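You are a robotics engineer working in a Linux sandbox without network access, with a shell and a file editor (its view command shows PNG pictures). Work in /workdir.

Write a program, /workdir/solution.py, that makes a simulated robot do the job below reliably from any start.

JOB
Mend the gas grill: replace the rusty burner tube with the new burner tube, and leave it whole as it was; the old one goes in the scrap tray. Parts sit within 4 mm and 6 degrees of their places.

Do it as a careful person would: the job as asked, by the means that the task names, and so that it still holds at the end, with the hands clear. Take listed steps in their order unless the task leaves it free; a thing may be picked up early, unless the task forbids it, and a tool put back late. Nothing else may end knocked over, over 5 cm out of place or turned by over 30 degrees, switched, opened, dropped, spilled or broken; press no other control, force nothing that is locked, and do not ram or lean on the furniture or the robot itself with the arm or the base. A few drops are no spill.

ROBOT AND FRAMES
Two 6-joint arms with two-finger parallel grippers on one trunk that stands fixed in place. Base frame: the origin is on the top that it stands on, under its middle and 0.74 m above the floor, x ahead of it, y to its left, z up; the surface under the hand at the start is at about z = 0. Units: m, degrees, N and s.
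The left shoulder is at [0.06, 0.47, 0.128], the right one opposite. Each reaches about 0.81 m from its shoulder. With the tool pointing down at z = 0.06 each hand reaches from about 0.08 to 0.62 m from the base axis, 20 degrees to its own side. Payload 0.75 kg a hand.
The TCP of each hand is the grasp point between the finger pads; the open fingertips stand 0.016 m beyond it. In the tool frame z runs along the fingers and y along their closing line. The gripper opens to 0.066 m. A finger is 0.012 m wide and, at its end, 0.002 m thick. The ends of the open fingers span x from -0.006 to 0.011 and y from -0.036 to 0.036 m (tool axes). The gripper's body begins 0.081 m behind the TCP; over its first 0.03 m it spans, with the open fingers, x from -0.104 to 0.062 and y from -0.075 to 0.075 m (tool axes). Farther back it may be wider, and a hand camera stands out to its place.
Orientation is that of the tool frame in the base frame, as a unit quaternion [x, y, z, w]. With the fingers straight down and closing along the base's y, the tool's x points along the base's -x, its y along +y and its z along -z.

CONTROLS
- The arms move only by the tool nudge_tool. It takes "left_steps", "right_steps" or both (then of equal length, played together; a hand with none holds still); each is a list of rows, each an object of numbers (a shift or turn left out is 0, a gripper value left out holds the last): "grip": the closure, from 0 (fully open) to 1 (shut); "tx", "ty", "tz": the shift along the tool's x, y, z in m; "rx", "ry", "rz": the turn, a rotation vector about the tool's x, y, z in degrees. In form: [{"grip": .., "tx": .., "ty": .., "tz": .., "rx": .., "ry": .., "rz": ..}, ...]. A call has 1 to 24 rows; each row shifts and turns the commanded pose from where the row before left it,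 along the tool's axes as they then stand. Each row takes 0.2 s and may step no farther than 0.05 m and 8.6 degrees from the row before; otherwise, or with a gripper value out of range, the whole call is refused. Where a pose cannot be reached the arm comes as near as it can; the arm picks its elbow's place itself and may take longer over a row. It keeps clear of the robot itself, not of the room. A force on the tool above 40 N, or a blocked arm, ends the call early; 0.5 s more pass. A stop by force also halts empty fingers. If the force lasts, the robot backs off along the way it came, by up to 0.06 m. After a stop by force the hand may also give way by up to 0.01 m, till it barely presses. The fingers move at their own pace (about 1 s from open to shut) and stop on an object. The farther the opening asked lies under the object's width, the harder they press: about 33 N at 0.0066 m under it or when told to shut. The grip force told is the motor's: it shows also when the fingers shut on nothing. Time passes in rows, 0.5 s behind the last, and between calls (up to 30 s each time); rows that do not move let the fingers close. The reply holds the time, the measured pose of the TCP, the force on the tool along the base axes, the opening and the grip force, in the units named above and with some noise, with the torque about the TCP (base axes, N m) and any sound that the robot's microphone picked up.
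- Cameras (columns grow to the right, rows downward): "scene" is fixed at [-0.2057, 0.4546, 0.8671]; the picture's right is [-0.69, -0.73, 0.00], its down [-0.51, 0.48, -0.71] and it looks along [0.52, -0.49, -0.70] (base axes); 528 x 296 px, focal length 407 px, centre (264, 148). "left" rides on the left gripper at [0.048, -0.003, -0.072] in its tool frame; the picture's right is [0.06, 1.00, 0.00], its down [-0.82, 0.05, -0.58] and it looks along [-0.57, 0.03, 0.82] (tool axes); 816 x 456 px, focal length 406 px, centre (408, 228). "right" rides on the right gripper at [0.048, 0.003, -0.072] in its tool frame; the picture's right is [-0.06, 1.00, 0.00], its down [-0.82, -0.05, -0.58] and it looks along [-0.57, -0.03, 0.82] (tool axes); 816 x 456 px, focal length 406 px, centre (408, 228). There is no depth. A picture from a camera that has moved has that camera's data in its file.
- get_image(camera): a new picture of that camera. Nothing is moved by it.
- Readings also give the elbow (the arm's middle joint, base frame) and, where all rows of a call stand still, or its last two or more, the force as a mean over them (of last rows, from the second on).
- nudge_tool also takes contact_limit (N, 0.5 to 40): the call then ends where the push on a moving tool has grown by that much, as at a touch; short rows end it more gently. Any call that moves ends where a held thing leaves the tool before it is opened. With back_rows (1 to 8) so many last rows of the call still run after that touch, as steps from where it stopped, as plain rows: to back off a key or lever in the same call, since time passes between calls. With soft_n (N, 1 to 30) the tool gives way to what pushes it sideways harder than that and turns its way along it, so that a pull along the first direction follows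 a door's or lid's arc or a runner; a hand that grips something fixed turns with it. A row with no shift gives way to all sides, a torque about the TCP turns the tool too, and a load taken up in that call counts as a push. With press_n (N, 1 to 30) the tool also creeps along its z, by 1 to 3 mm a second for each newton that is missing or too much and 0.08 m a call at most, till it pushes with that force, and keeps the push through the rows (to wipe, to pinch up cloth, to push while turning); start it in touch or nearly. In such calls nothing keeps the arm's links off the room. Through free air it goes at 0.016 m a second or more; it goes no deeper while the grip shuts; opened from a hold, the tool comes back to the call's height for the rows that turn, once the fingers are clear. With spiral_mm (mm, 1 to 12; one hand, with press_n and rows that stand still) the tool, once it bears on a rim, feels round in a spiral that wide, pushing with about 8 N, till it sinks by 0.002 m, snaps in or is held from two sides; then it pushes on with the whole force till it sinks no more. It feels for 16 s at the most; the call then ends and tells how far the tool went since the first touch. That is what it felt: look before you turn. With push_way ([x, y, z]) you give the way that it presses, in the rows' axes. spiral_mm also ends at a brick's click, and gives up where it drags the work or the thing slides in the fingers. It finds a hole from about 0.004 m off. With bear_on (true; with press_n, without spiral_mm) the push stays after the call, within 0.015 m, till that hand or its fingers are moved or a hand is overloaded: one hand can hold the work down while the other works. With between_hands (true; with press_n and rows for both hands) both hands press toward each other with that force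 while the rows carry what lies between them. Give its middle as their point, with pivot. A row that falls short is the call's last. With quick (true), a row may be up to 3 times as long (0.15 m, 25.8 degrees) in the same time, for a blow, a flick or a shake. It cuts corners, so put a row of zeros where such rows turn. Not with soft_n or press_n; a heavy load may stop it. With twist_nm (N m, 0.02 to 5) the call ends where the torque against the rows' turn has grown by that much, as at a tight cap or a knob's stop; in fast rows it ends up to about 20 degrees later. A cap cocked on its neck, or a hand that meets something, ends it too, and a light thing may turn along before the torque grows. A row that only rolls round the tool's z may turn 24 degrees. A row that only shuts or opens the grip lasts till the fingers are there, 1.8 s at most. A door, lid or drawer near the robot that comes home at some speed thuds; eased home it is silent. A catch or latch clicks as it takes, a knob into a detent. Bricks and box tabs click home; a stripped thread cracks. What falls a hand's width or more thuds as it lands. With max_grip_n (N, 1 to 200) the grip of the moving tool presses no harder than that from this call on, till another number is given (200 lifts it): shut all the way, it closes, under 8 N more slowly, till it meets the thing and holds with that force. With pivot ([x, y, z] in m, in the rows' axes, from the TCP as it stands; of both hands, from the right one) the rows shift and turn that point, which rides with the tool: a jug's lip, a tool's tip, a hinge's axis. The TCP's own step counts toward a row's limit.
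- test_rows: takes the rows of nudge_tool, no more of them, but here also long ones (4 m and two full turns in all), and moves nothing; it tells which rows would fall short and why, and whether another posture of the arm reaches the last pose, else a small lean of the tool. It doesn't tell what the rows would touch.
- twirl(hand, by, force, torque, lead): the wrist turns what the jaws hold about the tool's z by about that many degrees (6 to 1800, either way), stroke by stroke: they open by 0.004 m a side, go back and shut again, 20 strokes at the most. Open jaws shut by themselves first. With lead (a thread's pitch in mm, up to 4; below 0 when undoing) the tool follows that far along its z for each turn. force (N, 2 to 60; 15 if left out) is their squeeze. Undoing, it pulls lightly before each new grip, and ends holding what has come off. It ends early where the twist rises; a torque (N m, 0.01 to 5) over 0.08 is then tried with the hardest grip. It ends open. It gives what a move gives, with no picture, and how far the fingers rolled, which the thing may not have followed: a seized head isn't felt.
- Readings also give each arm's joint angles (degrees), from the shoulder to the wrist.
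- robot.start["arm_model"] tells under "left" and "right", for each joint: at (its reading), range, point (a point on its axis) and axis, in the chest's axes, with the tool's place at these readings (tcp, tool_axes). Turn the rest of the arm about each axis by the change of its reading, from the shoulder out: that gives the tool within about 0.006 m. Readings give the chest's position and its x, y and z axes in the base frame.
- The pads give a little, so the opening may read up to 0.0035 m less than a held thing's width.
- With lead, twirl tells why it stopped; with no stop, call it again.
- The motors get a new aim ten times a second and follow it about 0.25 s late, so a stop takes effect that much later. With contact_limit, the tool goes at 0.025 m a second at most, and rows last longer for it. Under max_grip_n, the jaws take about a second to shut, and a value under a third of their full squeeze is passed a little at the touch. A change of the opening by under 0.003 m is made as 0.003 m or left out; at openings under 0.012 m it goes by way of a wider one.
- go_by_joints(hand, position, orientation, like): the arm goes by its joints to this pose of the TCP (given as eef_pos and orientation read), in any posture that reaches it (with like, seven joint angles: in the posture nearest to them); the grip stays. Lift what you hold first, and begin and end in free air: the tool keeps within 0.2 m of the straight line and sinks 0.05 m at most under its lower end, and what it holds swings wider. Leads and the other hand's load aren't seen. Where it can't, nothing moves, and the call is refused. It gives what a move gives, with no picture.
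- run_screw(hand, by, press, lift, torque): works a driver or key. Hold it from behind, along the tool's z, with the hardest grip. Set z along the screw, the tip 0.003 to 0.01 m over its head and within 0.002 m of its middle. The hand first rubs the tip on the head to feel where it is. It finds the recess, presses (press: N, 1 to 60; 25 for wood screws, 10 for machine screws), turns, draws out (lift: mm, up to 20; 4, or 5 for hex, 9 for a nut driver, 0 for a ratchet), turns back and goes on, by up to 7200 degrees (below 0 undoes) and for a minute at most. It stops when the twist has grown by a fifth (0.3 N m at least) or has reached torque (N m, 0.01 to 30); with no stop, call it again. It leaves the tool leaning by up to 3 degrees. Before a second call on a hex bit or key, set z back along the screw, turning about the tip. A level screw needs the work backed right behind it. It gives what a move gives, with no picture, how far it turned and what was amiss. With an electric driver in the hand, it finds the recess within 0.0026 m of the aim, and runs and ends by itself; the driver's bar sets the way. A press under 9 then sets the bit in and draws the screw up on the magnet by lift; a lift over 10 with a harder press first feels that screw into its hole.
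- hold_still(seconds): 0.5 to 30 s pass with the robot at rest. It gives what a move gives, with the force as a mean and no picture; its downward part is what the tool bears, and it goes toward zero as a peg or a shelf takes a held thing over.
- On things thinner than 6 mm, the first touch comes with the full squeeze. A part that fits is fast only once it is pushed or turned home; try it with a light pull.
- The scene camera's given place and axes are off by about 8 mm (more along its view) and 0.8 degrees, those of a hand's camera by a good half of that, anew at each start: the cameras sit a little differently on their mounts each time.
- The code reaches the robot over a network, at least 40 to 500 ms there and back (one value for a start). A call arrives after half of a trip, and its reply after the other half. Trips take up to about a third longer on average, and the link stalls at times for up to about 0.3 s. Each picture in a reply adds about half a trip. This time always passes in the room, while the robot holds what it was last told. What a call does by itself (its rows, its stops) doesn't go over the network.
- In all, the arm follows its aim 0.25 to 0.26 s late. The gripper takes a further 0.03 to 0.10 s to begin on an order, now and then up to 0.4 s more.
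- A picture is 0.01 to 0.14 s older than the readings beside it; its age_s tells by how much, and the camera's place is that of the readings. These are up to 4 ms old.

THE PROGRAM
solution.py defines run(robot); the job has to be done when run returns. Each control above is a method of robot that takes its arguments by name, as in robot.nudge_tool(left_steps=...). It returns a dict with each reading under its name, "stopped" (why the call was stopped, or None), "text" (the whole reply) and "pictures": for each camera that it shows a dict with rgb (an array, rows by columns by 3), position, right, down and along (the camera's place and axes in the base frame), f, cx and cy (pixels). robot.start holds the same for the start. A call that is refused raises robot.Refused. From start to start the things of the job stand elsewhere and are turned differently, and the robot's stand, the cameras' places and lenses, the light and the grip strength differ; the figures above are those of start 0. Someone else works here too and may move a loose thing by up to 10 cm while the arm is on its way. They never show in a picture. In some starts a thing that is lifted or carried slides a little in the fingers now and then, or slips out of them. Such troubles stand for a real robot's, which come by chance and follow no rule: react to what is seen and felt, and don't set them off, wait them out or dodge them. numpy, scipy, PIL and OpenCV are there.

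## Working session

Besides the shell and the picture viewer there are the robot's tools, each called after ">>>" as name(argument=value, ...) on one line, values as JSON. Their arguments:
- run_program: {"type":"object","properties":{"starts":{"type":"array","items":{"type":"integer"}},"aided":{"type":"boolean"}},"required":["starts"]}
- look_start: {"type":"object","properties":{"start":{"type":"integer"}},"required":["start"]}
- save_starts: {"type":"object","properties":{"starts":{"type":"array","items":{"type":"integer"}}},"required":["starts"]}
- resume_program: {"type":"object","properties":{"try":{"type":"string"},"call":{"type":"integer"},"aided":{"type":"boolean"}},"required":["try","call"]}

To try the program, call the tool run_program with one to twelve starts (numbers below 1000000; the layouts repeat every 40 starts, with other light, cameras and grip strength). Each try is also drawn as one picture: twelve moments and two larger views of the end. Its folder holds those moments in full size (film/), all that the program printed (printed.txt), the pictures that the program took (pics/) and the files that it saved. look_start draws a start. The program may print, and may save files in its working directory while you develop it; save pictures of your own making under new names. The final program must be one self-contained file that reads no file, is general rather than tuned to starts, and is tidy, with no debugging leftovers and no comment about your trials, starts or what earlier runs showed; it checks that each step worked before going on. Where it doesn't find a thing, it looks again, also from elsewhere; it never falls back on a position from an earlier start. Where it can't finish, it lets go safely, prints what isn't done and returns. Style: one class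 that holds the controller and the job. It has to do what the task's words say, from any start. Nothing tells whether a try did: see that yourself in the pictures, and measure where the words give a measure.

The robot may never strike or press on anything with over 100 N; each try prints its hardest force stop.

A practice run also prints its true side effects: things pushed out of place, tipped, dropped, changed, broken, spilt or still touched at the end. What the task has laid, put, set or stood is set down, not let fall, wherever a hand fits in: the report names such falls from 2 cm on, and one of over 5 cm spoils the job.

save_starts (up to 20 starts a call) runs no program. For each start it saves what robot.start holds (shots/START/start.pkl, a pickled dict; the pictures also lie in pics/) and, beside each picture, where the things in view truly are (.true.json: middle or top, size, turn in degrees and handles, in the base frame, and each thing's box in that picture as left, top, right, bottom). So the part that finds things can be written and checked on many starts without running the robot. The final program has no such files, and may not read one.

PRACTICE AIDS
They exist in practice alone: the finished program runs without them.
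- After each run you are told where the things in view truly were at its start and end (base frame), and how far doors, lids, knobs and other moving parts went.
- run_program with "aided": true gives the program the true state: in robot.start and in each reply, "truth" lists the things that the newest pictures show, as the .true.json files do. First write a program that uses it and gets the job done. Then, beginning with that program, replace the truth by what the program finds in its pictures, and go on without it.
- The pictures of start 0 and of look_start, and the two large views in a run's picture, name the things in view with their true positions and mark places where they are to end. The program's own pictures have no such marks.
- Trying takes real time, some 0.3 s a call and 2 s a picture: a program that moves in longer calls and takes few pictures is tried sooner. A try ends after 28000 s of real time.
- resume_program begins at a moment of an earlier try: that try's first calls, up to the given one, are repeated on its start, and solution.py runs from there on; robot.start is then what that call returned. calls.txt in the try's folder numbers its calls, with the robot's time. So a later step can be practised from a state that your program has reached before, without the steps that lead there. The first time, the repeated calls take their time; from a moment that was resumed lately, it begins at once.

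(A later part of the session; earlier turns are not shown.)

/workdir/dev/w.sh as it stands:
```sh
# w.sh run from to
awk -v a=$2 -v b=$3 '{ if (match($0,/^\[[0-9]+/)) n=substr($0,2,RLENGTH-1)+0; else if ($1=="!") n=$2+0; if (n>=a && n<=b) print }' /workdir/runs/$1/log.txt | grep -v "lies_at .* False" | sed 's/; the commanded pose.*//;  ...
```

```bash
cd /workdir; bash dev/w.sh 037_start122 466 845 210 | grep -v settle | cut -c1-230
```

```text
[469 v100] recognise new tube True 0.91/118 (0.304 -0.115 0.000 yaw -77 tilt 0.6) roll 0 [ 3.1 0.1 0.9 -0.5 -0.6 -0.1] TRUE err [-0.7 -3.2 0.1] yaw -1 tilt 0
[472 v101] recognise new tube True 0.91/153 (0.305 -0.116 0.000 yaw -77 tilt 0.5) roll 0 [ 0.9 0.1 0.3 0.1 -0.6 -0.2] TRUE err [-0.4 -3.9 0.4] yaw -1 tilt 0
[476 v101] grip True 0.91/153 op 0.0208
[477 v102] in hand 0.86/149 op 0.0208 slide [ 0.9 -0.3 0.7 -0.2 -0.3 -0.6] skew 0.0 at (0.305 -0.117 0.001 yaw -77 tilt 1.0) F [-0.4 0.8 6.8] TRUE err [-0.1 -4.1 0.6] yaw -1 tilt 1
[480 v103] in hand 0.88/151 op 0.0208 slide [ 0.2 0.1 -0.1 0.3 -0.9 0. ] skew 0.0 at (0.301 -0.120 0.145 yaw -77 tilt 1.1) F [-0.1 0.5 -2.7] TRUE err [-1. -2.8 0.4] yaw -1 tilt 1
[486 v104] in hand 0.89/154 op 0.0208 slide [-0. 0. -0.1 0.1 0. 0. ] skew 0.0 at (0.156 -0.083 0.146 yaw 120 tilt 0.6) F [-1.2 -4.1 -2.8] TRUE err [-0.6 -2.1 0.7] yaw -1 tilt 1
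[489 v105] in hand 0.88/152 op 0.0208 slide [ 0.1 -0.1 0. -0. -0.5 0. ] skew 0.4 at (0.152 -0.086 0.016 yaw 120 tilt 0.1) F [ 0.1 -0.5 0.2] TRUE err [-0.4 -2.5 0.6] yaw -1 tilt 1
[491 v105] touch miss(grill axes) [ 0.7 -0.4 1.7] [-0.1 -0.2 -0.1] F [-0.2 0.3 5.1]
[492 v105] touch miss(grill axes) [ 0.1 -0. -0.1] [-0.1 -0. -0. ] F [-0.9 0.4 1.4]
[496 v106] recognise new tube True 0.95/124 (0.147 -0.085 0.001 yaw 120 tilt 0.3) roll 0 [ 1.5 1.7 0.8 -0.2 -0.4 0.1] TRUE err [-2.5 -1.4 1.5] yaw -1 tilt 0
[496 v106] PLAN new tube seat -> seat left 1.9 (+90 p18 r0 y0) (0.385 0.099 0.046 yaw -86 tilt 0.0)
[503 v107] recognise new tube True 0.94/121 (0.152 -0.083 -0.000 yaw 120 tilt 0.5) roll 0 [ 0.2 -5.3 -1.6 -0.5 0.3 0.3] TRUE err [ 1.8 1.4 -0.1] yaw -1 tilt 0
[506 v108] recognise new tube True 0.92/170 (0.152 -0.083 -0.001 yaw 120 tilt 0.3) roll 0 [-0.2 -0.2 -0.6 0.3 0.1 0. ] TRUE err [ 2.2 1.4 -0.7] yaw -1 tilt 0
[513 v108] grip True 0.92/170 op 0.0208
[514 v109] in hand 0.91/167 op 0.0208 slide [-0.4 3.4 3. 0. 0.2 -0.1] skew 0.0 at (0.153 -0.083 -0.001 yaw 120 tilt 0.5) F [ 1.2 -1.4 7.6] TRUE err [ 2.5 1.3 -0.6] yaw -1 tilt 0
 ! 516 nudge_tool stopped in row 14 (left hand): the held thing left the tool
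[517 v109] touch miss(grill axes) [0. 0.1 0. ] [0.1 0. 0.1] F [2.9 0.5 1.8]
[524 v110] recognise new tube True 0.94/160 (0.173 -0.110 -0.004 yaw 126 tilt 1.2) roll 179 [-33.7 -4. -3.6 -0.9 -0.5 5.5] TRUE err [-2.1 1. -3. ] yaw -1 tilt 179
[530 v112] locate new tube True (0.173 -0.110 -0.005 yaw 126 tilt 1.4) roll 179 TRUE err [-2.1 1.2 -3.6] yaw -1 tilt 179
[530 v112] PLAN new tube upright -> table right 7.7 (+90 p7 r0 y0) (0.180 -0.145 0.000 yaw -45 tilt 0.0)
[534 v113] recognise new tube True 0.97/105 (0.172 -0.113 -0.001 yaw 126 tilt 1.3) roll 179 [-1.9 2.8 4.1 0.1 -0. 0.1] TRUE err [-3.3 -2. 0.4] yaw -1 tilt 179
[537 v114] recognise new tube True 0.94/111 (0.173 -0.114 -0.001 yaw 126 tilt 0.7) roll 179 [-1.7 -0.5 -0.3 0.6 0. -0.2] TRUE err [-1.8 -3. 0.1] yaw -1 tilt 179
[544 v114] grip True 0.94/111 op 0.0211
[545 v115] in hand 0.86/82 op 0.0211 slide [ 0.3 -1.9 0.5 -0.2 0.2 -0.4] skew 0.0 at (0.174 -0.113 -0.000 yaw 125 tilt 0.8) F [ 0. -0.5 0.2] TRUE err [-1.2 -2.3 0.6] yaw -1 tilt 179
[548 v116] in hand 0.87/81 op 0.0211 slide [-0.1 -0.3 -0.2 0.2 0.2 0.1] skew 0.0 at (0.179 -0.113 0.145 yaw 125 tilt 0.8) F [-0.9 0.1 -2.7] TRUE err [-0.4 -1.5 0.2] yaw -1 tilt 179
[553 v117] in hand 0.87/81 op 0.0211 slide [-0. 0.2 0.4 -0.1 0.1 -0. ] skew 0.0 at (0.176 -0.148 0.146 yaw -45 tilt 0.1) F [-0.9 -1.8 -2.5] TRUE err [-2.1 -2.1 0.1] yaw -1 tilt 179
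[556 v118] in hand 0.83/78 op 0.0211 slide [-0. 1.1 -0.3 -0.1 -0. -0.1] skew 0.0 at (0.180 -0.142 0.017 yaw -45 tilt 0.4) F [0.5 0.7 0.3] TRUE err [-0.2 -1.4 0.7] yaw -1 tilt 179
[558 v118] touch miss(grill axes) [-0.1 1.2 1.2] [ 0.1 0.1 -0.3] F [-0.3 0.5 3.2]
[559 v118] touch miss(grill axes) [-0.1 0. -0.7] [0.1 0.1 0. ] F [-2.4 -0.2 1.2]
[563 v119] recognise new tube True 0.97/102 (0.181 -0.144 -0.002 yaw -45 tilt 1.5) roll 181 [-1. 0.2 -2.3 -1.6 -0. 0.4] TRUE err [-1.2 -0.7 -1. ] yaw -1 tilt 179
[563 v119] PLAN new tube upright -> upright right 5.4 (+87 p6 r24 y-0) (0.105 -0.175 0.000 yaw 180 tilt 0.0)
[566 v120] recognise new tube True 0.96/105 (0.182 -0.143 -0.002 yaw -45 tilt 1.2) roll 181 [-0.1 1.7 -0.3 0.3 0. -0.1] TRUE err [-0.1 0.5 -1.4] yaw -1 tilt 179
[569 v121] recognise new tube False 0.73/42 
[574 v122] recognise new tube True 0.97/122 (0.129 -0.214 -0.004 yaw -44 tilt 1.6) roll 181 [ 13.3 -87.8 -3.6 -0.3 -0. 0.6] TRUE err [-2.8 2.1 -3.2] yaw -0 tilt 179
[580 v124] locate new tube True (0.126 -0.214 -0.003 yaw -44 tilt 1.2) roll 181 TRUE err [-5.7 2.6 -2.4] yaw -0 tilt 179
[580 v124] PLAN new tube upright -> upright right 7.8 (+87 p6 r24 y-0) (0.105 -0.175 0.000 yaw 180 tilt 0.0)
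[583 v125] recognise new tube True 0.97/110 (0.131 -0.215 -0.003 yaw -45 tilt 1.2) roll 180 [ 4.4 2. 0.9 0.1 0. -0.6] TRUE err [-1.1 1. -1.5] yaw -1 tilt 179
[586 v126] recognise new tube True 0.87/105 (0.132 -0.216 -0.001 yaw -45 tilt 1.5) roll 180 [ 1.2 0.6 2. -0.4 0. -0. ] TRUE err [0.2 0.6 0.4] yaw -1 tilt 179
[592 v126] grip True 0.87/105 op 0.0208
[593 v127] in hand 0.86/84 op 0.0208 slide [-0.4 -0.8 1. 0.2 -0.3 0.1] skew 0.0 at (0.131 -0.216 -0.000 yaw -45 tilt 1.2) F [0.8 1.5 0.4] TRUE err [ 0.6 -0.7 0.8] yaw -1 tilt 179
[596 v128] in hand 0.84/82 op 0.0208 slide [-0. 0.3 -0.1 0. -0.1 -0. ] skew 0.0 at (0.128 -0.220 0.146 yaw -45 tilt 0.8) F [ 0.8 0.8 -3.2] TRUE err [-0.1 0.6 0.2] yaw -1 tilt 179
[603 v129] in hand 0.87/86 op 0.0208 slide [-0.3 -1.4 0.1 0.2 1. 0. ] skew 0.0 at (0.106 -0.170 0.150 yaw -180 tilt 1.2) F [ 1.1 2. -0.1] TRUE err [-1.2 -1.3 1.1] yaw 0 tilt 115
[606 v130] in hand 0.83/81 op 0.0208 slide [ 0. -0. 0. 0. -0.6 -0.1] skew 0.0 at (0.105 -0.175 0.022 yaw 180 tilt 0.5) F [0.8 0.3 1. ] TRUE err [-0.6 -1.7 0.9] yaw -1 tilt 114
[608 v130] touch miss(grill axes) [ 1.2 0.3 -1.6] [-0.6 -0.6 -0.2] F [0.4 0.2 0.6]
[609 v130] touch miss(grill axes) [ 0.9 -0.3 0.5] [-0.1 -0.2 0.2] F [ 1.4 -0.6 -1.3]
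[613 v131] recognise new tube False 0.83/63 
[618 v132] recognise new tube True 0.78/146 (0.108 -0.175 -0.003 yaw -179 tilt 0.2) roll 99 [-2.4 -1.6 -5.6 -0.8 0.5 0.7] TRUE err [-3.5 2.1 -3.1] yaw -1 tilt 98
[618 v132] PLAN new tube upright -> table right 8.2 (-92 p15 r8 y0) (0.375 -0.430 0.000 yaw 75 tilt 0.0)
[621 v133] recognise new tube True 0.92/76 (0.109 -0.175 -0.002 yaw -180 tilt 0.1) roll 98 [-1.1 -0. 1.4 0.2 0. -0.2] TRUE err [-2.4 2.2 -1.7] yaw -2 tilt 98
[624 v134] recognise new tube True 0.93/117 (0.110 -0.178 0.001 yaw -180 tilt 0.1) roll 97 [-0.9 2.8 2.4 0.1 -0. -0.3] TRUE err [-1.5 -0.6 0.7] yaw -2 tilt 98
[631 v134] grip True 0.93/117 op 0.0205
[632 v135] in hand 0.94/65 op 0.0205 slide [ 0.6 0.3 -0. -0. -0.1 -0.2] skew 0.0 at (0.109 -0.178 0.001 yaw 180 tilt 0.2) F [0.2 1. 3.3] TRUE err [-1.4 -1.3 0.9] yaw -2 tilt 99
[635 v136] in hand 0.92/62 op 0.0205 slide [-0.2 0.3 0.4 0.2 0.3 0.1] skew 0.0 at (0.107 -0.177 0.146 yaw 180 tilt 0.4) F [ 0.1 1.6 -3.1] TRUE err [-1.6 -1.4 1.5] yaw -1 tilt 99
[640 v137] in hand 0.94/65 op 0.0205 slide [ 0.1 -0.4 -0.4 -0.2 -0.1 -0.1] skew 0.0 at (0.378 -0.431 0.143 yaw 75 tilt 1.5) F [-3.2 0.5 -3.3] TRUE err [-4.1 -3.4 0.8] yaw 5 tilt 98
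[643 v138] in hand 0.88/64 op 0.0205 slide [ 0.2 -0.5 -0.5 -0.3 -0.4 -0. ] skew 0.0 at (0.375 -0.427 0.018 yaw 75 tilt 0.6) F [-0.3 0.1 1.2] TRUE err [-3.7 -4.2 1.3] yaw -3 tilt 98
[645 v138] touch miss(grill axes) [-0.3 0.6 -0. ] [-0. 0.3 0.3] F [ 0.2 -0.2 0. ]
[646 v138] touch miss(grill axes) [-0.1 0. 0.3] [ 0. 0.1 -0.1] F [ 0.2 2.6 -3.5]
[650 v139] recognise new tube True 0.90/81 (0.377 -0.428 -0.000 yaw 76 tilt 0.2) roll 98 [ 1.6 -1. -2. 0.1 0.2 0.3] TRUE err [-3.1 -3.2 -0.5] yaw -2 tilt 99
[650 v139] PLAN new tube upright -> upright right 5.6 (-87 p6 r-24 y0) (0.120 -0.145 0.000 yaw 120 tilt 0.0)
[653 v140] recognise new tube True 0.96/83 (0.375 -0.428 -0.000 yaw 76 tilt 0.9) roll 98 [-0.4 1.7 0.2 0.7 0. 0.1] TRUE err [-4.7 -3.3 -0.2] yaw -2 tilt 99
[656 v141] recognise new tube True 0.91/120 (0.375 -0.429 -0.000 yaw 76 tilt 0.2) roll 98 [-0.6 -0.1 0. -0.6 -0. -0.1] TRUE err [-4.9 -3.8 -0.2] yaw -2 tilt 99
[661 v141] grip True 0.91/120 op 0.0205
[662 v142] in hand 0.89/116 op 0.0205 slide [ 0.7 0.3 0.4 0.1 -0.1 -0.1] skew 0.0 at (0.375 -0.429 0.000 yaw 76 tilt 0.3) F [0.5 1.9 4.2] TRUE err [-4.9 -4. 0. ] yaw -1 tilt 99
[665 v143] in hand 0.89/116 op 0.0205 slide [-0.1 -0.1 -0. 0. 0.2 -0.1] skew 0.0 at (0.377 -0.431 0.144 yaw 75 tilt 0.4) F [-0.1 0. -2.2] TRUE err [-4.5 -2.9 -0.5] yaw -2 tilt 98
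[670 v144] in hand 0.87/113 op 0.0205 slide [-0. 0.1 -0. 0.1 0.2 -0. ] skew 0.0 at (0.126 -0.145 0.146 yaw 120 tilt 1.7) F [ 2.9 2.4 -0.4] TRUE err [ 0.1 -1.3 0.9] yaw -0 tilt 34
[673 v145] in hand 0.85/110 op 0.0205 slide [-0. 0. 0. 0. -0.1 0.1] skew 0.0 at (0.119 -0.144 0.021 yaw 120 tilt 0.2) F [ 0.6 -0.1 -0.1] TRUE err [ 1.1 -1.8 1. ] yaw -1 tilt 32
[675 v145] touch miss(grill axes) [-0.6 1.6 1.9] [-0.1 0.4 -0.3] F [0.3 0.9 1.7]
[676 v145] touch miss(grill axes) [0.4 0. 1.6] [-0. -0. 0.] F [-1.6 2.3 -3.6]
[680 v146] recognise new tube False 0.39/57 
[684 v147] recognise new tube True 0.79/148 (0.109 -0.126 -0.002 yaw 119 tilt 0.1) roll 98 [21.8 1.6 -8.1 0.1 0.4 -0.8] TRUE err [-2.8 1.1 -1.5] yaw -2 tilt 99
[690 v149] locate new tube True (0.109 -0.126 -0.002 yaw 119 tilt 0.4) roll 98 TRUE err [-3.3 1.2 -2.3] yaw -2 tilt 99
[690 v149] PLAN new tube upright -> table right 8.7 (+92 p15 r-8 y-0) (0.180 -0.130 0.000 yaw 60 tilt 0.0)
[694 v150] recognise new tube True 0.85/88 (0.108 -0.129 -0.001 yaw 118 tilt 1.3) roll 96 [-2.3 2. 1.5 -0.9 0. -0.7] TRUE err [-4.1 -1.9 -0.9] yaw -3 tilt 99
[697 v151] recognise new tube True 0.85/73 (0.106 -0.132 -0.001 yaw 118 tilt 0.9) roll 99 [-1.5 3.3 0.3 0.4 -0. 0.3] TRUE err [-6.3 -4.7 -0.6] yaw -3 tilt 99
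[704 v151] grip True 0.85/73 op 0.0205
[705 v152] in hand 0.82/45 op 0.0205 slide [-0.8 -1.5 1. 0.6 0.5 -0.2] skew 0.0 at (0.107 -0.132 0.000 yaw 118 tilt 0.6) F [-1.3 -1.5 0.2] TRUE err [-4.9 -4.6 0.4] yaw -3 tilt 98
[708 v153] in hand 0.90/50 op 0.0205 slide [ 0.4 0.9 -0.5 1.2 -1.3 0.3] skew 0.0 at (0.111 -0.131 0.143 yaw 119 tilt 1.7) F [ 0.6 0.7 -3.3] TRUE err [-6.2 -3.9 0.8] yaw 14 tilt 97
[713 v154] in hand 0.88/67 0.70/31 op 0.0205 slide [-1.9 1.3 -0.4 3.9 8.8 0.9] skew 6.3 at (0.180 -0.135 0.148 yaw 61 tilt 9.8) F [ 0.7 3.5 -1.1] TRUE err [-7.2 1.3 1.1] yaw 28 tilt 97
[716 v155] in hand 0.75/53 0.82/29 op 0.0205 slide [ 4.3 -6.2 1.1 0. -19.9 -0. ] skew 10.5 at (0.186 -0.130 0.022 yaw 60 tilt 13.7) F [-0.4 0.7 -0.1] TRUE err [-1.6 -2.6 1.4] yaw 1 tilt 95
[718 v155] touch miss(grill axes) [ 0.1 -1.3 0.4] [0. 0.1 0.1] F [ 1.8 -2.2 -1.2]
[719 v155] touch miss(grill axes) [-0.8 0.3 0.6] [-0. 0.1 -0.5] F [ 1.7 -1.1 -1.8]
[723 v156] recognise new tube True 0.79/118 (0.177 -0.127 0.001 yaw 59 tilt 1.3) roll 98 [ 1.5 3. -1.5 -1.4 0.1 -1.5] TRUE err [-2.3 -1.1 0.7] yaw -1 tilt 98
[723 v156] PLAN new tube upright -> upright right 5.7 (-87 p6 r-24 y0) (0.150 -0.130 0.000 yaw 105 tilt 0.0)
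[728 v157] recognise new tube True 0.94/85 (0.178 -0.129 -0.000 yaw 59 tilt 0.6) roll 98 [-0.6 -1.4 -1.1 2. -0. 0.2] TRUE err [-1. -2.7 -0.4] yaw -1 tilt 98
[731 v158] recognise new tube True 0.93/126 (0.178 -0.128 -0.000 yaw 59 tilt 0.4) roll 98 [ 0.6 -0.4 0.2 -0.2 -0. -0.2] TRUE err [-0.4 -2.4 -0.1] yaw -1 tilt 98
[736 v158] grip True 0.93/126 op 0.0205
[737 v159] in hand 0.88/115 op 0.0205 slide [ 0.6 0.5 0.8 -0. 0.1 -0. ] skew 0.0 at (0.179 -0.128 -0.000 yaw 58 tilt 0.4) F [-0.5 -1.1 4. ] TRUE err [-1.1 -2.3 -0.1] yaw -2 tilt 98
[740 v160] in hand 0.86/112 op 0.0205 slide [-0.1 -0.1 -0.1 -0.1 0.2 -0. ] skew 0.0 at (0.182 -0.130 0.142 yaw 59 tilt 0.3) F [-0.2 0.3 -3.7] TRUE err [-0.3 -1.2 -0.2] yaw -4 tilt 98
[745 v161] in hand 0.90/118 op 0.0205 slide [ 0. 0.2 0.1 0.1 -0.2 0.1] skew 0.0 at (0.152 -0.132 0.154 yaw 105 tilt 0.2) F [ 1.8 3.3 -2.1] TRUE err [ 0.7 -1.9 0.7] yaw -1 tilt 32
[748 v162] in hand 0.88/115 op 0.0205 slide [-0.1 -0. -0.1 -0. 0.3 0. ] skew 0.0 at (0.152 -0.130 0.021 yaw 105 tilt 0.3) F [ 0.7 -0.6 -0.8] TRUE err [ 1.6 -3.1 -0.2] yaw -1 tilt 32
[750 v162] touch miss(grill axes) [-2.5 1.1 2.2] [ 0.1 -0.1 -0.1] F [-0.2 -0.3 -0.1]
[751 v162] touch miss(grill axes) [ 0.2 -0.5 -0.5] [-0.3 -0.2 -0. ] F [ 0.1 0.1 -0.1]
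[755 v163] recognise new tube False 0.36/49 
[759 v164] recognise new tube True 0.80/150 (0.142 -0.110 -0.003 yaw 106 tilt 0.5) roll 98 [19. 3.8 -9.5 -0.4 -0.1 0.9] TRUE err [-2.7 1.9 -2.8] yaw -2 tilt 99
[765 v166] locate new tube True (0.142 -0.111 -0.001 yaw 106 tilt 0.9) roll 94 TRUE err [-2.4 0.9 -1. ] yaw -2 tilt 99
[765 v166] PLAN new tube upright -> table right 7.8 (+90 p18 r0 y0) (0.135 -0.175 0.000 yaw 0 tilt 0.0)
[769 v167] recognise new tube True 0.90/79 (0.141 -0.113 -0.001 yaw 106 tilt 1.0) roll 98 [-1. 2.3 -0.3 -1.9 0. -0.8] TRUE err [-4.7 -0.8 -1.3] yaw -2 tilt 99
[772 v168] recognise new tube True 0.83/104 (0.097 -0.126 0.001 yaw 106 tilt 0.2) roll 98 [-1.1 45.8 2.7 1.2 0. -0.1] TRUE err [-48.3 -14.1 0.7] yaw -2 tilt 99
[775 v168] PLAN new tube upright -> table right 8.8 (+90 p28 r0 y0) (0.285 -0.130 0.000 yaw -90 tilt 0.0)
[777 v169] recognise new tube False 0.53/28 
[781 v170] recognise new tube True 0.80/140 (0.142 -0.110 -0.001 yaw 106 tilt 0.6) roll 97 [ 2.9 -48.2 -1.2 -0.8 -0. 0.2] TRUE err [-2.9 1.6 -0.7] yaw -2 tilt 99
[787 v172] locate new tube True (0.141 -0.110 -0.001 yaw 106 tilt 0.2) roll 98 TRUE err [-4.3 2.2 -1.3] yaw -2 tilt 99
[787 v172] PLAN new tube upright -> table right 7.8 (+90 p18 r0 y0) (0.135 -0.175 0.000 yaw 0 tilt 0.0)
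[790 v173] recognise new tube True 0.71/89 (0.140 -0.112 -0.002 yaw 107 tilt 0.3) roll 102 [-1.9 0.9 -0.5 0.4 0. 0.8] TRUE err [-4.6 0.1 -1.7] yaw -1 tilt 99
[793 v174] recognise new tube True 0.84/102 (0.104 -0.124 0.001 yaw 106 tilt 0.3) roll 98 [-1.7 38.1 2.2 0.1 -0. -1.1] TRUE err [-40.5 -12.4 0.6] yaw -2 tilt 99
[796 v174] PLAN new tube upright -> table right 8.7 (+92 p15 r-8 y-0) (0.180 -0.130 0.000 yaw 60 tilt 0.0)
[798 v175] recognise new tube False 0.29/40 
[802 v176] recognise new tube True 0.81/148 (0.142 -0.110 -0.002 yaw 106 tilt 0.1) roll 97 [ 4.2 -39.9 -2.4 -0.5 0. 0.5] TRUE err [-3.3 2.3 -2. ] yaw -2 tilt 99
[808 v178] locate new tube True (0.141 -0.110 -0.002 yaw 106 tilt 0.4) roll 97 TRUE err [-4. 2.3 -1.7] yaw -2 tilt 99
[808 v178] PLAN new tube upright -> table right 8.0 (+89 p14 r3 y-0) (0.135 -0.175 0.000 yaw 0 tilt 0.0)
[812 v179] recognise new tube True 0.89/87 (0.140 -0.113 -0.001 yaw 106 tilt 0.6) roll 99 [-2.7 1.3 0.3 -1. 0. -0.4] TRUE err [-4.7 -0.7 -1.4] yaw -2 tilt 99
[815 v180] recognise new tube True 0.90/109 (0.143 -0.113 0.001 yaw 105 tilt 0.5) roll 97 [-1.3 -2.7 2.2 0.1 0. -0.3] TRUE err [-1.8 -1.2 0.9] yaw -3 tilt 99
[821 v180] grip True 0.90/109 op 0.0208
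[822 v181] in hand 0.92/59 op 0.0208 slide [-0.5 -0.9 -0.2 0.4 1. 0.1] skew 0.0 at (0.144 -0.114 0.001 yaw 106 tilt 1.0) F [1.2 1.3 6.4] TRUE err [-1.3 -1.9 0.8] yaw -1 tilt 98
[825 v182] in hand 0.94/62 op 0.0208 slide [-0.2 0.1 -0.7 0. 1.1 -0.2] skew 0.7 at (0.148 -0.115 0.142 yaw 105 tilt 1.6) F [ 0.1 -0.1 -3.9] TRUE err [-1.2 -1.3 0.3] yaw -1 tilt 102
[830 v183] in hand 0.82/54 op 0.0208 slide [-0.7 0.2 -0.4 -0.1 2.9 -0.1] skew 3.6 at (0.132 -0.180 0.151 yaw 0 tilt 3.5) F [0.2 3.1 0. ] TRUE err [-2. -0.6 0.2] yaw 4 tilt 100
[833 v184] in hand 0.84/57 op 0.0208 slide [ 0.4 -0.4 0.1 -0.3 -1.4 -0.1] skew 2.2 at (0.134 -0.174 0.018 yaw -0 tilt 2.3) F [ 0.3 0.2 -0.1] TRUE err [-1. -1.3 0.6] yaw -1 tilt 101
[835 v184] touch miss(grill axes) [0.1 1. 0.2] [ 0.1 0.1 -0.1] F [-0.9 0.2 -0.6]
[836 v184] touch miss(grill axes) [ 1.6 1.3 -0.4] [-0.2 -0.1 -0.1] F [-0.3 -0.5 -2.1]
[840 v185] recognise new tube True 0.58/115 (0.135 -0.174 -0.001 yaw 0 tilt 1.1) roll 98 [-0.6 0.7 -2.3 -1.3 0.1 0.3] TRUE err [-2.6 1. -0.6] yaw -3 tilt 99
[840 v185] STUCK the new tube does not get to the seat
[843 v185] PLAN heat shield seat -> aside left 3.4 (+90 p21 r0 y36) (0.088 0.193 -0.000 yaw 89 tilt 0.9)
```

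```bash
cd /workdir; diff dev/src_033/45_job.py src/45_job.py; diff dev/src_033/25_plan.py src/25_plan.py; cat dev/x4.py; grep -l "upright" runs/*/log.txt | tr '\n' ' '
```

```text
112c112
<         """From here on, handle the held tube as it is to be set down: rolled toward upright."""
---
>         """From here on, handle the held part as it is to be set down: rolled toward upright."""
131c131,132
<         self.glide(arm, raised(goal, -0.001) @ part.grasp, 0.003, touching=True)
---
>         lowest = raised(goal, sag(part, rolled(part.roll)) - 0.001)
>         self.glide(arm, lowest @ part.grasp, 0.003, touching=True)
133c134
<         return part.pose[2, 3] < goal[2, 3] + 0.012
---
>         return part.pose[2, 3] < lowest[2, 3] + 0.013
250c251
<             part.roll = resting(part.roll)
---
>             part.roll = resting(part)
264c265
<             part.way = self.plan(part, UPRIGHT if place == SEAT and part.roll else place)
---
>             part.way = self.choose(part, place)
11d10
< RIGHTING_TURN = 66
15a15
> WRIST_POINTS = np.array(list(product((-0.04, 0.04), (-0.04, 0.04), (-0.13, -0.2))))
69,70c69,70
<     Once free of its seat it moves midway between the walls and leans, so that the wrist comes
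<     nearer to the shoulder.
---
>     Once free of its seat it is brought level, moves midway between the walls and leans, so that
>     the wrist comes nearer to the shoulder.
73a74,76
>     free = np.clip((rise - STRAIGHT_RISE) / (top - STRAIGHT_RISE), 0, 1)
>     slope = np.degrees(np.arcsin(poses[..., 2, 1]))
>     poses = poses @ turn("y", -free * roll_of(poses)) @ turn("x", -free * slope)
75c78
<     angle = lean * np.clip((rise - STRAIGHT_RISE) / (top - STRAIGHT_RISE), 0, 1) / norm(away, axis=-1)
---
>     angle = lean * free / norm(away, axis=-1)
105c108
< def body_points(spread):
---
> def body_points(spread, behind):
107c110
<     return points[points[:, 2] < -0.03]
---
>     return points[points[:, 2] < -behind]
120c123
<     x, y, z = np.moveaxis(apply(tools, body_points(spread)), -1, 0)
---
>     x, y, z = np.moveaxis(apply(tools, body_points(spread, 0)), -1, 0)
127,128c130,140
<     """The turn that takes a tube past its next edge toward lying upright."""
<     return -np.sign(part.roll) * RIGHTING_TURN
---
>     """The turn that takes a part past its next edge toward lying upright."""
>     if len(part.turns) == 1:
>         return -np.sign(part.roll) * 66
>     roll = (part.roll + 180) % 360 - 180
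>     return np.sign(roll) * 55 - roll
> 
> 
> def reluctance(part, arm):
>     """For each grasp, how awkward it is; it is dearer for an arm that has failed with its like."""
>     return part.awkward + sum(2.0 * ((part.grasps * grasp)[:, :3, :3].sum((1, 2)) > 2.97)
>                               for failed, grasp in part.failures if failed is arm)

_righting=righting
class Exp(Dev):
    def mend(s):
        global righting
        for arm in s.arms: s.fold(arm)
        s.survey(s.calibrate())
        p=s.new; sg=1 if int(s.grill[0,3]*1000)%2 else -1
        righting=lambda part: sg*(np.sign(part.roll*sg) or 1)*RIGHTING_TURN
        for k in range(6):
            if not p.seen: s.search(p)
            s.note('roll%.0f'%p.roll)
            if abs(p.roll)>160: break
            p.way=s.plan(p,UPRIGHT); s.move(p)
        righting=_righting
        for k in range(7):
            if not p.seen: s.search(p)
            s.note('roll%.0f'%p.roll)
            if not p.roll: break
            p.way=s.plan(p,UPRIGHT); s.move(p)
runs/028_start1/log.txt runs/028_start13/log.txt runs/028_start2/log.txt runs/028_start7/log.txt runs/029_start13/log.txt runs/029_start2/log.txt runs/029_start21/log.txt runs/029_start7/log.txt runs/032_start158/log.txt runs/037_start122/log.txt runs/037_start126/log.txt runs/037_start131/log.txt runs/037_start134/log.txt 
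```

```bash
cd /workdir; for r in 028_start1 028_start13 028_start2 028_start7 029_start13 029_start2 029_start21 029_start7 032_start158 037_start126 037_start131 037_start134; do echo == $r; grep -E "PLAN new tube .*-> upright|recognise new tube True" runs/$r/log.txt | awk '/PLAN/{print prev; print $0; want=0; n=0} /recognise/{prev=$0}' | sed -E 's/.*(roll -?[0-9]+).*/\1/; s/.*-> upright (left|right) [0-9.]+ (\([^)]*\)).*/\1 \2/' | tr '\n' ' '; echo; done; grep -E "in hand" runs/037_start126/log.txt | grep -E "tilt (3[0-9]|2[0-9])$" | cut -c1-220
```

```text
== 028_start1
roll 0 right (+93 p6 r-24 y-0) roll 98 right (-90 p0 r24 y0) roll 0 right (-90 p0 r24 y0) roll 98 right (-90 p0 r24 y0) roll 179 right (+87 p6 r24 y-0) roll 179 right (-90 p0 r-24 y0) roll 98 right (-87 p6 r-24 y0) 
== 028_start13
roll 0 right (+90 p0 r24 y-0) 
== 028_start2
roll 0 right (+87 p6 r24 y-0) 
== 028_start7
roll 0 right (-93 p6 r24 y0) roll 98 right (-93 p6 r24 y0) roll 179 right (+90 p0 r24 y-0) roll 179 right (-87 p6 r-24 y0) roll 113 right (-87 p6 r-24 y0) roll 113 left (+87 p6 r24 y-0) roll 110 left (-90 p0 r-24 y0) roll 110 left (+87 p6 r24 y-0) 
== 029_start13
roll 0 right (+93 p6 r-24 y-0) roll 0 right (+93 p6 r-24 y-0) roll 98 right (+90 p0 r-24 y-0) roll 179 right (+90 p0 r24 y-0) 
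== 029_start2
roll 0 right (+87 p6 r24 y-0) roll -98 right (-87 p6 r-24 y8) roll -180 right (-93 p6 r24 y0) roll -98 right (+93 p6 r-24 y-0) roll -97 right (-90 p0 r24 y0) 
== 029_start21
roll 0 right (+90 p0 r-24 y-0) roll 98 right (+90 p0 r-24 y-0) roll 179 right (+90 p0 r24 y-0) roll 99 right (+90 p0 r24 y-0) 
== 029_start7
roll 0 right (-90 p0 r24 y0) roll 0 right (-90 p0 r24 y0) roll 97 right (-90 p0 r24 y0) roll 180 right (-87 p6 r-24 y0) roll 98 right (+87 p6 r24 y-8) 
== 032_start158
roll -98 right (-93 p6 r24 y8) 
== 037_start126
roll 98 right (+87 p6 r24 y-0) roll 180 left (-87 p6 r-24 y0) roll 99 left (-87 p6 r-24 y0) roll 99 left (-87 p6 r-24 y0) 
== 037_start131
roll -98 right (+90 p0 r-24 y-0) 
== 037_start134
roll 98 right (-87 p6 r-24 y0) 
[242 v54]  in hand 0.89/157 0.65/56 op 0.0211 slide [-2.8  0.8  2.3 -0.   0.9 -0.3] skew 0.0 at [ 45.2  47.6  42.3  31.7   5.6 -16.7] F [-0.6  2.3  9.4] TRUE err [ 3.6 -2.9 -0.1] yaw 1 tilt 32
[527 v117]  in hand 0.96/102 op 0.0205 slide [ 1.3  0.8 -1.4  2.  -0.2  1.9] skew 0.0 at (0.540 0.544 0.150 yaw 47 tilt 2.1) F [ 4.4  0.  -0.5] TRUE err [ 2.7 -0.9 -0.2] yaw -1 tilt 33
[530 v118]  in hand 0.92/100 op 0.0205 slide [ 0.1 -0.2 -0.1 -0.   0.2 -0. ] skew 0.0 at (0.541 0.546 0.019 yaw 45 tilt 0.2) F [-0.4  0.3  0.3] TRUE err [ 3.6 -0.8  0.2] yaw 0 tilt 33
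```

```bash
cd /workdir; bash dev/w.sh 037_start122 140 390 210 | grep -v -E "settle|touch miss" | cut -c1-210 | head -60
```

```text
[140 v34] DROP heat shield d 0.032 [-16.6 -28.1 70.6 0.2 0.2 -7.4]
[146 v35] recognise heat shield False 0.55/103 
[153 v37] locate heat shield True (0.380 0.112 0.055 yaw -90 tilt 22.6) roll 0 TRUE err [ 2.5 -1.8 0.8] yaw -1 tilt 22
[153 v37] PLAN heat shield table -> table left 7.5 (+180 p10 r0 y0) (0.105 0.200 0.000 yaw 0 tilt 0.0)
[158 v38] recognise heat shield True 0.82/114 (0.381 0.111 0.054 yaw -90 tilt 22.2) roll 0 [ 0.9 0.3 -0.7 -0.2 0.5 0.2] TRUE err [ 2.8 -3. 0.4] yaw -1 tilt 22
[161 v39] recognise heat shield True 0.85/131 (0.381 0.111 0.055 yaw -90 tilt 22.5) roll 0 [ 0.1 0.4 0.6 0.1 -0.3 -0. ] TRUE err [ 3.3 -2.8 0.9] yaw -1 tilt 22
[166 v39] grip True 0.85/131 op 0.0287
[167 v40] in hand 0.76/84 op 0.0287 slide [-1.5 -0.7 -0.1 -0.6 0.4 -0.1] skew 0.0 at [-13. 0.2 -20.6 -6.8 -21.2 -5.3] F [-1.3 1.2 4.7] TRUE err [ 3.4 -2. 0.2] yaw 0 tilt 22
 ! 169 nudge_tool stopped in row 11 (left hand): the held thing left the tool
[176 v41] recognise heat shield True 0.92/181 (0.381 0.111 0.055 yaw -91 tilt 22.1) roll 0 [ 0.4 -1.2 0.2 0.1 0.2 -1.1] TRUE err [ 1.2 -1.3 0.6] yaw -1 tilt 22
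[176 v41] PLAN heat shield table -> table left 7.5 (+180 p10 r0 y0) (0.105 0.200 0.000 yaw 0 tilt 0.0)
[180 v42] recognise heat shield True 0.85/121 (0.382 0.110 0.054 yaw -91 tilt 22.0) roll 0 [ 1.1 1.1 -0.7 0. 0.1 0.1] TRUE err [ 2.2 -2.6 0.3] yaw -1 tilt 22
[183 v43] recognise heat shield True 0.85/129 (0.382 0.110 0.055 yaw -91 tilt 22.3) roll 0 [ 0.2 0.5 0.6 0. -0.4 -0. ] TRUE err [ 2.7 -2.5 0.9] yaw -1 tilt 22
[188 v43] grip True 0.85/129 op 0.0287
[189 v44] in hand 0.87/94 op 0.0287 slide [-1.3 -0.9 0.2 0.1 0.3 0.1] skew 0.0 at [-11.3 1.1 -20. -6.4 -21.2 -6.2] F [-3.2 2.9 2.5] TRUE err [ 3.4 -2.6 0.8] yaw -1 tilt 22
 ! 191 nudge_tool stopped in row 11 (left hand): the held thing left the tool
[198 v45] recognise heat shield True 0.92/180 (0.381 0.109 0.055 yaw -92 tilt 22.2) roll 0 [ 0.3 -2.3 -0.3 -0.7 0.1 -1.5] TRUE err [ 2.2 -1.9 0.9] yaw -0 tilt 22
[198 v45] PLAN heat shield table -> table left 7.5 (+180 p10 r0 y0) (0.105 0.200 0.000 yaw 0 tilt 0.0)
[202 v46] recognise heat shield True 0.83/115 (0.382 0.109 0.055 yaw -92 tilt 22.3) roll 0 [ 0.6 0.9 -0.5 0.1 -0.2 0.1] TRUE err [ 3. -2.6 0.5] yaw -0 tilt 22
[205 v47] recognise heat shield True 0.83/127 (0.382 0.108 0.055 yaw -92 tilt 22.7) roll 0 [ 0.6 0.8 0.3 0. -0.4 0. ] TRUE err [ 3.8 -3. 1. ] yaw -0 tilt 22
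[211 v47] grip True 0.83/127 op 0.0287
[212 v48] in hand 0.70/79 op 0.0287 slide [-2.1 -0.3 -0.2 -0.4 0.4 0.4] skew 0.0 at [ -9.3 -0.1 -20.8 -7.2 -21.1 -7.5] F [ 2.6 -2.4 0.2] TRUE err [ 3.6 -2.8 0. ] yaw -0 tilt 22
 ! 214 nudge_tool stopped in row 11 (left hand): the held thing left the tool
[221 v49] recognise heat shield True 0.52/102 (0.381 0.103 0.055 yaw -88 tilt 22.9) roll 0 [ 4.4 -1.2 -0.9 -1.1 -0.3 3.6] TRUE err [ 1.3 2.9 -1.1] yaw 3 tilt 10
[221 v49] PLAN heat shield table -> table left 7.7 (+180 p20 r0 y0) (0.075 0.185 0.000 yaw 30 tilt 0.0)
[225 v50] recognise heat shield True 0.60/71 (0.382 0.107 0.057 yaw -89 tilt 19.4) roll 0 [-3.2 0.9 3.1 0.7 3.5 0.1] TRUE err [2.4 6.2 0.8] yaw 2 tilt 10
[228 v51] recognise heat shield True 0.47/73 (0.382 0.107 0.055 yaw -89 tilt 16.8) roll 0 [ 0.2 0.2 -1.3 -0.2 2.9 0.2] TRUE err [ 2.4 5. -0.2] yaw 2 tilt 10
[233 v51] grip True 0.47/73 op 0.0284
[234 v52] in hand 0.42/45 0.50/27 op 0.0284 slide [ 0. -0. 0. -0. -0. -0.] skew 0.0 at [ -7.2 0.9 -21. -8.3 -14.6 -4.2] F [ 3.6 -1.4 7.3] TRUE err [ 2.8 3.8 -1.7] yaw 2 tilt 11
 ! 236 nudge_tool stopped in row 10 (left hand): the held thing left the tool
[243 v53] recognise heat shield True 0.54/107 (0.381 0.104 0.056 yaw -89 tilt 16.6) roll 0 [ 1.5 -2.8 1.5 0.2 0.2 -0.2] TRUE err [1.3 6.8 1.5] yaw 3 tilt 17
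[243 v53] PLAN heat shield table -> table left 7.6 (+180 p10 r0 y0) (0.105 0.200 0.000 yaw 0 tilt 0.0)
[247 v54] recognise heat shield True 0.65/89 (0.381 0.103 0.056 yaw -88 tilt 17.7) roll 0 [ 1. 0.8 -0.5 -0. -1.3 0.7] TRUE err [2.1 5.9 1.1] yaw 4 tilt 17
[250 v55] recognise heat shield False 0.42/63 
[256 v56] search_grill 0.97/80 0.89/271 [0. 0. 0. 0. 0. 0.] [-1. -1.2 -0.7 -0.3 0.5 -0.1]
[259 v57] recognise heat shield True 0.52/103 (0.381 0.104 0.056 yaw -89 tilt 17.3) roll 0 [-0.7 -0.9 0.1 0. 0.4 -0.8] TRUE err [1.2 6.5 1.2] yaw 3 tilt 17
[259 v57] PLAN heat shield table -> table left 7.9 (+180 p20 r0 y0) (0.075 0.185 0.000 yaw 30 tilt 0.0)
[263 v58] recognise heat shield True 0.64/73 (0.382 0.104 0.056 yaw -90 tilt 15.5) roll 0 [-0.1 1.7 0.6 1.3 1.5 -0.5] TRUE err [2.6 6.4 1.7] yaw 2 tilt 17
[266 v59] recognise heat shield True 0.44/70 (0.382 0.105 0.055 yaw -89 tilt 14.2) roll 0 [-1.2 -0.2 -1.1 -0.6 1.7 0.6] TRUE err [2.5 6.9 0.4] yaw 3 tilt 17
[271 v59] grip True 0.44/70 op 0.0284
[272 v60] in hand 0.38/43 0.40/22 op 0.0284 slide [-0. 0. -0. -0. -0. 0.] skew 0.0 at [ -4.9 0. -20.6 -7.4 -12.2 -4.4] F [0.1 0.7 4. ] TRUE err [ 3. 5. -1.2] yaw 3 tilt 17
 ! 274 nudge_tool stopped in row 10 (left hand): the held thing left the tool
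[281 v61] recognise heat shield True 0.54/106 (0.381 0.106 0.056 yaw -89 tilt 14.8) roll 0 [-2.7 -1.5 2.1 -0.5 -0.3 0.7] TRUE err [1.8 5.2 1.4] yaw 2 tilt 15
[281 v61] PLAN heat shield table -> table left 8.0 (-0 p0 r0 y0) (0.135 0.200 0.000 yaw 180 tilt 0.0)
[284 v62] recognise heat shield True 0.60/95 (0.382 0.105 0.055 yaw -89 tilt 14.5) roll 0 [ 0.8 0.6 -0.5 -0.1 0.3 -0. ] TRUE err [2.4 4.2 1.1] yaw 2 tilt 15
[287 v63] recognise heat shield False 0.51/67 
[292 v64] search_grill 0.95/78 0.90/275 [0. 0. 0. 0. 0. 0.] [-1.1 -1. -0.7 -0.3 0.5 -0.1]
[295 v65] recognise heat shield True 0.54/106 (0.381 0.106 0.055 yaw -89 tilt 13.3) roll 0 [-0.3 -0.6 -0.4 -0. 1.5 -0. ] TRUE err [1.7 4.1 0.7] yaw 2 tilt 15
[295 v65] PLAN heat shield table -> table left 8.2 (+180 p0 r0 y0) (0.135 0.200 0.000 yaw 0 tilt 0.0)
[299 v66] recognise heat shield True 0.58/108 (0.382 0.103 0.055 yaw -89 tilt 12.1) roll 0 [ 2.4 0.9 -0.4 0.3 1.3 0.1] TRUE err [2.5 1.4 0.7] yaw 2 tilt 15
[302 v67] recognise heat shield True 0.49/76 (0.383 0.101 0.055 yaw -89 tilt 9.6) roll 0 [ 2.3 0.6 -0.2 -0.1 3.4 0.1] TRUE err [ 3.2 -1.7 1. ] yaw 2 tilt 15
[306 v67] grip True 0.49/76 op 0.0287
[307 v68] in hand 0.91/98 0.61/34 op 0.0287 slide [-4.4 -1.1 1.1 0.2 19.1 0.3] skew 16.0 at [ -4.8 0.4 -19.2 -6.8 13. -4.9] F [-1. 1.7 5.8] TRUE err [ 3.4 -2.8 0.2] yaw -0 tilt 16
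 ! 309 nudge_tool stopped in row 9 (left hand): the held thing left the tool
[316 v69] recognise heat shield True 0.85/172 (0.381 0.106 0.055 yaw -91 tilt 17.8) roll 0 [-3. -1.3 -1.1 0.6 3.8 0.9] TRUE err [ 1.9 -1.5 -0.2] yaw -1 tilt 18
[316 v69] PLAN heat shield table -> table left 6.9 (-0 p20 r0 y0) (0.075 0.200 0.000 yaw -135 tilt 0.0)
[319 v70] recognise heat shield True 0.81/92 (0.382 0.106 0.056 yaw -91 tilt 17.9) roll 0 [-0.2 0.7 0.8 -0.1 0.1 0. ] TRUE err [ 2.7 -1.5 0.5] yaw -1 tilt 18
[322 v71] recognise heat shield True 0.81/133 (0.382 0.106 0.056 yaw -91 tilt 18.1) roll 0 [-0.1 0.2 -0.5 -0.1 0.2 -0.1] TRUE err [ 2.9 -1.3 0.1] yaw -1 tilt 18
[327 v71] grip True 0.81/133 op 0.0287
[328 v72] in hand 0.84/95 op 0.0287 slide [ 2. -0.3 1.1 0. -0.1 0.3] skew 0.0 at [ -7.6 0.6 -19. -6.1 16.9 -4.4] F [ 0.2 -0.6 4.8] TRUE err [ 3.3 -0.9 0.2] yaw -0 tilt 18
```

```bash
cd /workdir; bash dev/w.sh 037_start126 600 700 210 | grep -v -E "touch miss" | cut -c1-200 | head -40; bash dev/w.sh 037_start134 487 560 210 | grep -v -E "touch miss" | cut -c1-200 | head -40
```

```text
[600 v132] DROP heat shield d 0.110 [64. 93.3 66.5 1.3 -1.2 2. ]
[606 v133] recognise heat shield False 0.48/72 
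[613 v135] locate heat shield True (0.334 -0.228 0.001 yaw -114 tilt 0.1) roll 152 TRUE err [ 3.3 -0.3 1.5] yaw 0 tilt 153
[613 v135] PLAN heat shield upright -> aside right 15.0 (+90 p0 r36 y49) (0.234 -0.228 0.001 yaw -114 tilt 0.1)
[616 v136] recognise heat shield True 0.74/77 (0.336 -0.228 0.000 yaw -114 tilt 0.0) roll 153 [-1. 1.6 -0.4 -0.1 -0. -0.3] TRUE err [ 5.2 -0. 1.1] yaw 0 tilt 153
[619 v137] recognise heat shield True 0.51/53 (0.337 -0.228 -0.000 yaw -115 tilt 0.6) roll 155 [-0. 1. -0.4 0.6 -0. -0.7] TRUE err [ 6. -0.3 0.7] yaw -1 tilt 153
[621 v137] settle 2 [-0.8 0.1 0.4] 0.33
[623 v137] settle 2 [ 0.4 -0.6 0.4] 0.22
[624 v137] grip False 0.51/53 op 0.0061
[628 v137] PLAN heat shield upright -> aside right 12.4 (+90 p0 r38 y49) (0.237 -0.228 -0.000 yaw -115 tilt 0.6)
[630 v138] recognise heat shield True 0.74/82 (0.341 -0.219 -0.000 yaw -115 tilt 0.3) roll 154 [-10. -0.7 0.2 -0.3 0. 0. ] TRUE err [5.6 0. 0.9] yaw -1 tilt 153
[633 v139] recognise heat shield True 0.52/53 (0.342 -0.219 -0.001 yaw -115 tilt 0.8) roll 155 [-0.3 1. -1. 0.6 -0. -0.7] TRUE err [ 6.6 -0. -0.1] yaw -1 tilt 153
[635 v139] settle 2 [-0.2 -0.1 1.1] 0.12
[636 v139] settle 1 [ 0.2 -0.4 0.7] 0.25
[637 v139] grip False 0.52/53 op 0.0057
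[642 v139] PLAN heat shield upright -> aside right 13.3 (+90 p0 r38 y49) (0.262 -0.239 -0.001 yaw -115 tilt 0.8)
[644 v140] recognise heat shield True 0.75/81 (0.346 -0.211 -0.001 yaw -115 tilt 0.8) roll 154 [-9. 0.2 0.1 -0. 0. 0.2] TRUE err [ 5.6 -0. 0. ] yaw -0 tilt 153
[647 v141] recognise heat shield True 0.53/54 (0.347 -0.212 -0.002 yaw -116 tilt 1.0) roll 155 [-0. 1.7 -0.6 0.2 -0. -0.6] TRUE err [ 7.1 -0.6 -0.5] yaw -1 tilt 153
[649 v141] settle 2 [ 0.5 -1.2 0.3] 0.16
[651 v141] settle 2 [0.1 0.3 0.7] 0.22
[652 v141] grip False 0.53/54 op 0.0057
[657 v141] PLAN heat shield upright -> aside right 14.1 (+90 p0 r38 y49) (0.247 -0.232 -0.002 yaw -116 tilt 1.0)
[659 v142] recognise heat shield True 0.75/81 (0.345 -0.208 -0.002 yaw -111 tilt 1.0) roll 154 [-2.3 -3.3 -0.4 -0. 0.1 4.4] TRUE err [ 5.1 -0.2 -0.9] yaw -0 tilt 153
[662 v143] recognise heat shield True 0.56/55 (0.347 -0.209 -0.002 yaw -112 tilt 0.9) roll 155 [-0.1 1.2 0.4 -0. -0. -0.5] TRUE err [ 6.3 -0.5 -0.5] yaw -1 tilt 153
[664 v143] settle 2 [ 0.1 -1. 0.6] 0.31
[665 v143] settle 1 [-0. -0.3 -0.4] 0.36
[666 v143] grip False 0.56/55 op 0.0055
[671 v143] PLAN heat shield upright -> aside right 14.4 (+90 p0 r38 y49) (0.247 -0.229 -0.002 yaw -112 tilt 0.9)
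[673 v144] recognise heat shield True 0.76/77 (0.344 -0.206 -0.002 yaw -109 tilt 0.8) roll 154 [-1.1 -3.2 -0.1 -0.2 0. 3.3] TRUE err [ 4.8 0.7 -0.6] yaw -1 tilt 153
[676 v145] recognise heat shield True 0.54/55 (0.345 -0.206 -0.001 yaw -109 tilt 1.0) roll 155 [-0.4 1.4 0.4 0.2 -0. -0.7] TRUE err [ 6.3 0.6 -0.2] yaw -1 tilt 153
[678 v145] settle 2 [-0.4 0.2 -0.2] 0.33
[679 v145] settle 1 [-0.3 -0.3 -0.2] 0.20
[680 v145] grip False 0.54/55 op 0.0057
[685 v145] PLAN heat shield upright -> aside right 6.7 (+90 p0 r38 y49) (0.265 -0.246 -0.001 yaw -109 tilt 1.0)
[687 v146] recognise heat shield True 0.78/82 (0.345 -0.205 0.001 yaw -105 tilt 0.5) roll 161 [-1.3 -1.2 2.5 -0.5 0.1 4. ] TRUE err [ 4.6 -0.8 2.2] yaw -0 tilt 162
[690 v147] recognise heat shield True 0.61/63 (0.347 -0.204 -0.001 yaw -106 tilt 1.1) roll 162 [-1. 1.7 -2. 0.7 -0. -0.7] TRUE err [ 6.4 -0.3 0.2] yaw -1 tilt 162
[692 v147] settle 2 [ 0.4 -0.6 1.2] 0.24
[694 v147] settle 2 [ 0.7 -0.3 0.2] 0.23
[695 v147] grip False 0.61/63 op 0.0057
[699 v147] PLAN heat shield upright -> upright right 41.2 (-90 p0 r-46 y0) (0.435 -0.610 0.000 yaw -90 tilt 0.0)
[487 v106] locate heat shield True (0.134 0.076 -0.002 yaw -168 tilt 0.8) roll 207 TRUE err [-2.5 -2.2 -0.7] yaw 1 tilt 153
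[487 v106] PLAN heat shield upright -> table left 7.1 (+97 p10 r-37 y0) (0.150 -0.070 0.000 yaw -165 tilt 0.0)
[490 v107] recognise heat shield True 0.68/91 (0.135 0.074 -0.003 yaw -168 tilt 1.4) roll 206 [-0.7 1.5 -1.3 0.6 0. 0.4] TRUE err [-1.6 -3.4 -1.9] yaw 1 tilt 153
[493 v108] recognise heat shield True 0.60/87 (0.124 0.074 0.002 yaw -168 tilt 0.2) roll 205 [10.4 -2.2 5. -1.6 -0. -0.4] TRUE err [-12.1 -3.7 3. ] yaw 1 tilt 153
[496 v108] settle 3 [-0.3 -0.7 0.9] 0.42
 ! 497 nudge_tool stopped in row 9 (left hand): the force on the tool passed its limit at 48 N (the readings are from after the stop)
[497 v108] settle 1 [19.3 -2.8 24.3] 3.38
[497 v108] grip False 0.60/87 op 0.0216
[504 v109] search_grill 0.98/80 0.88/275 [0. 0. 0. 0. 0. 0.] [-0.5 -0.5 -0.6 -0.2 0.5 -0. ]
[504 v109] PLAN heat shield upright -> upright left 5.7 (+90 p0 r-39 y0) (0.165 -0.130 0.000 yaw 75 tilt 0.0)
[508 v110] recognise heat shield True 0.53/92 (0.127 0.075 0.001 yaw -168 tilt 0.7) roll 204 [-3.2 0.5 -1.5 0.9 0. 0.1] TRUE err [-9. -3.3 1.6] yaw 1 tilt 153
[511 v111] recognise heat shield True 0.45/81 (0.124 0.074 0.001 yaw -168 tilt 0.3) roll 204 [ 3.2 0.1 0.3 -0.4 0. 0.2] TRUE err [-12. -4.2 1.9] yaw 1 tilt 153
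 ! 513 nudge_tool stopped in row 7 (left hand): the force on the tool passed its limit at 45 N (the readings are from after the stop)
[513 v111] settle 2 [ 2.2 -5.5 15.4] 2.45
[513 v111] grip False 0.45/81 op 0.0225
[520 v112] search_grill 0.99/81 0.90/280 [0. 0. 0. 0. 0. 0.] [-0.5 -0.5 -0.6 -0.2 0.5 -0. ]
[520 v112] PLAN heat shield upright -> table left 6.1 (+106 p18 r-39 y0) (0.135 -0.055 0.000 yaw 180 tilt 0.0)
[524 v113] recognise heat shield False 0.49/42 
[527 v114] recognise heat shield True 0.58/175 (0.126 0.075 -0.000 yaw -168 tilt 0.8) roll 203 [-2.7 -0.8 -1.3 0.5 -0. -0.4] TRUE err [-9.6 -2.7 0.6] yaw 1 tilt 153
[527 v114] PLAN heat shield upright -> table left 6.7 (-82 p-9 r40 y0) (0.150 -0.070 0.000 yaw -165 tilt 0.0)
[532 v115] recognise heat shield True 0.54/79 (0.125 0.074 0.001 yaw -168 tilt 0.3) roll 204 [ 1.4 0.6 0.9 -1.1 -0. -0.1] TRUE err [-10.8 -3.8 1.5] yaw 1 tilt 153
[535 v116] recognise heat shield True 0.53/88 (0.121 0.074 0.002 yaw -168 tilt 0.0) roll 205 [ 3.9 -0. 1. 0.3 -0. 0.6] TRUE err [-14.7 -4.5 2.6] yaw 1 tilt 153
[537 v116] settle 2 [ 1.4 0.3 -1.2] 0.36
[540 v116] settle 3 [-1. 0.2 0.2] 0.11
[541 v116] grip False 0.53/88 op 0.0061
[545 v116] PLAN heat shield upright -> table left 6.4 (+82 p-9 r-39 y0) (0.225 -0.130 0.000 yaw -90 tilt 0.0)
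[549 v117] recognise heat shield True 0.61/129 (0.113 0.072 0.001 yaw -167 tilt 0.3) roll 207 [ 8.9 -0.4 -0.3 0.2 0. 0.9] TRUE err [-0.5 -2.9 2.2] yaw 1 tilt 153
[552 v118] recognise heat shield True 0.51/83 (0.112 0.072 -0.000 yaw -166 tilt 0.9) roll 206 [ 0.3 0. -1.5 0.6 0. 0.5] TRUE err [-0.8 -2.9 0.7] yaw 2 tilt 153
[556 v118] settle 4 [0.2 0.2 0.7] 0.23
[557 v118] settle 1 [ 0.7 -0.6 0.7] 0.37
[558 v118] grip False 0.51/83 op 0.0061
```

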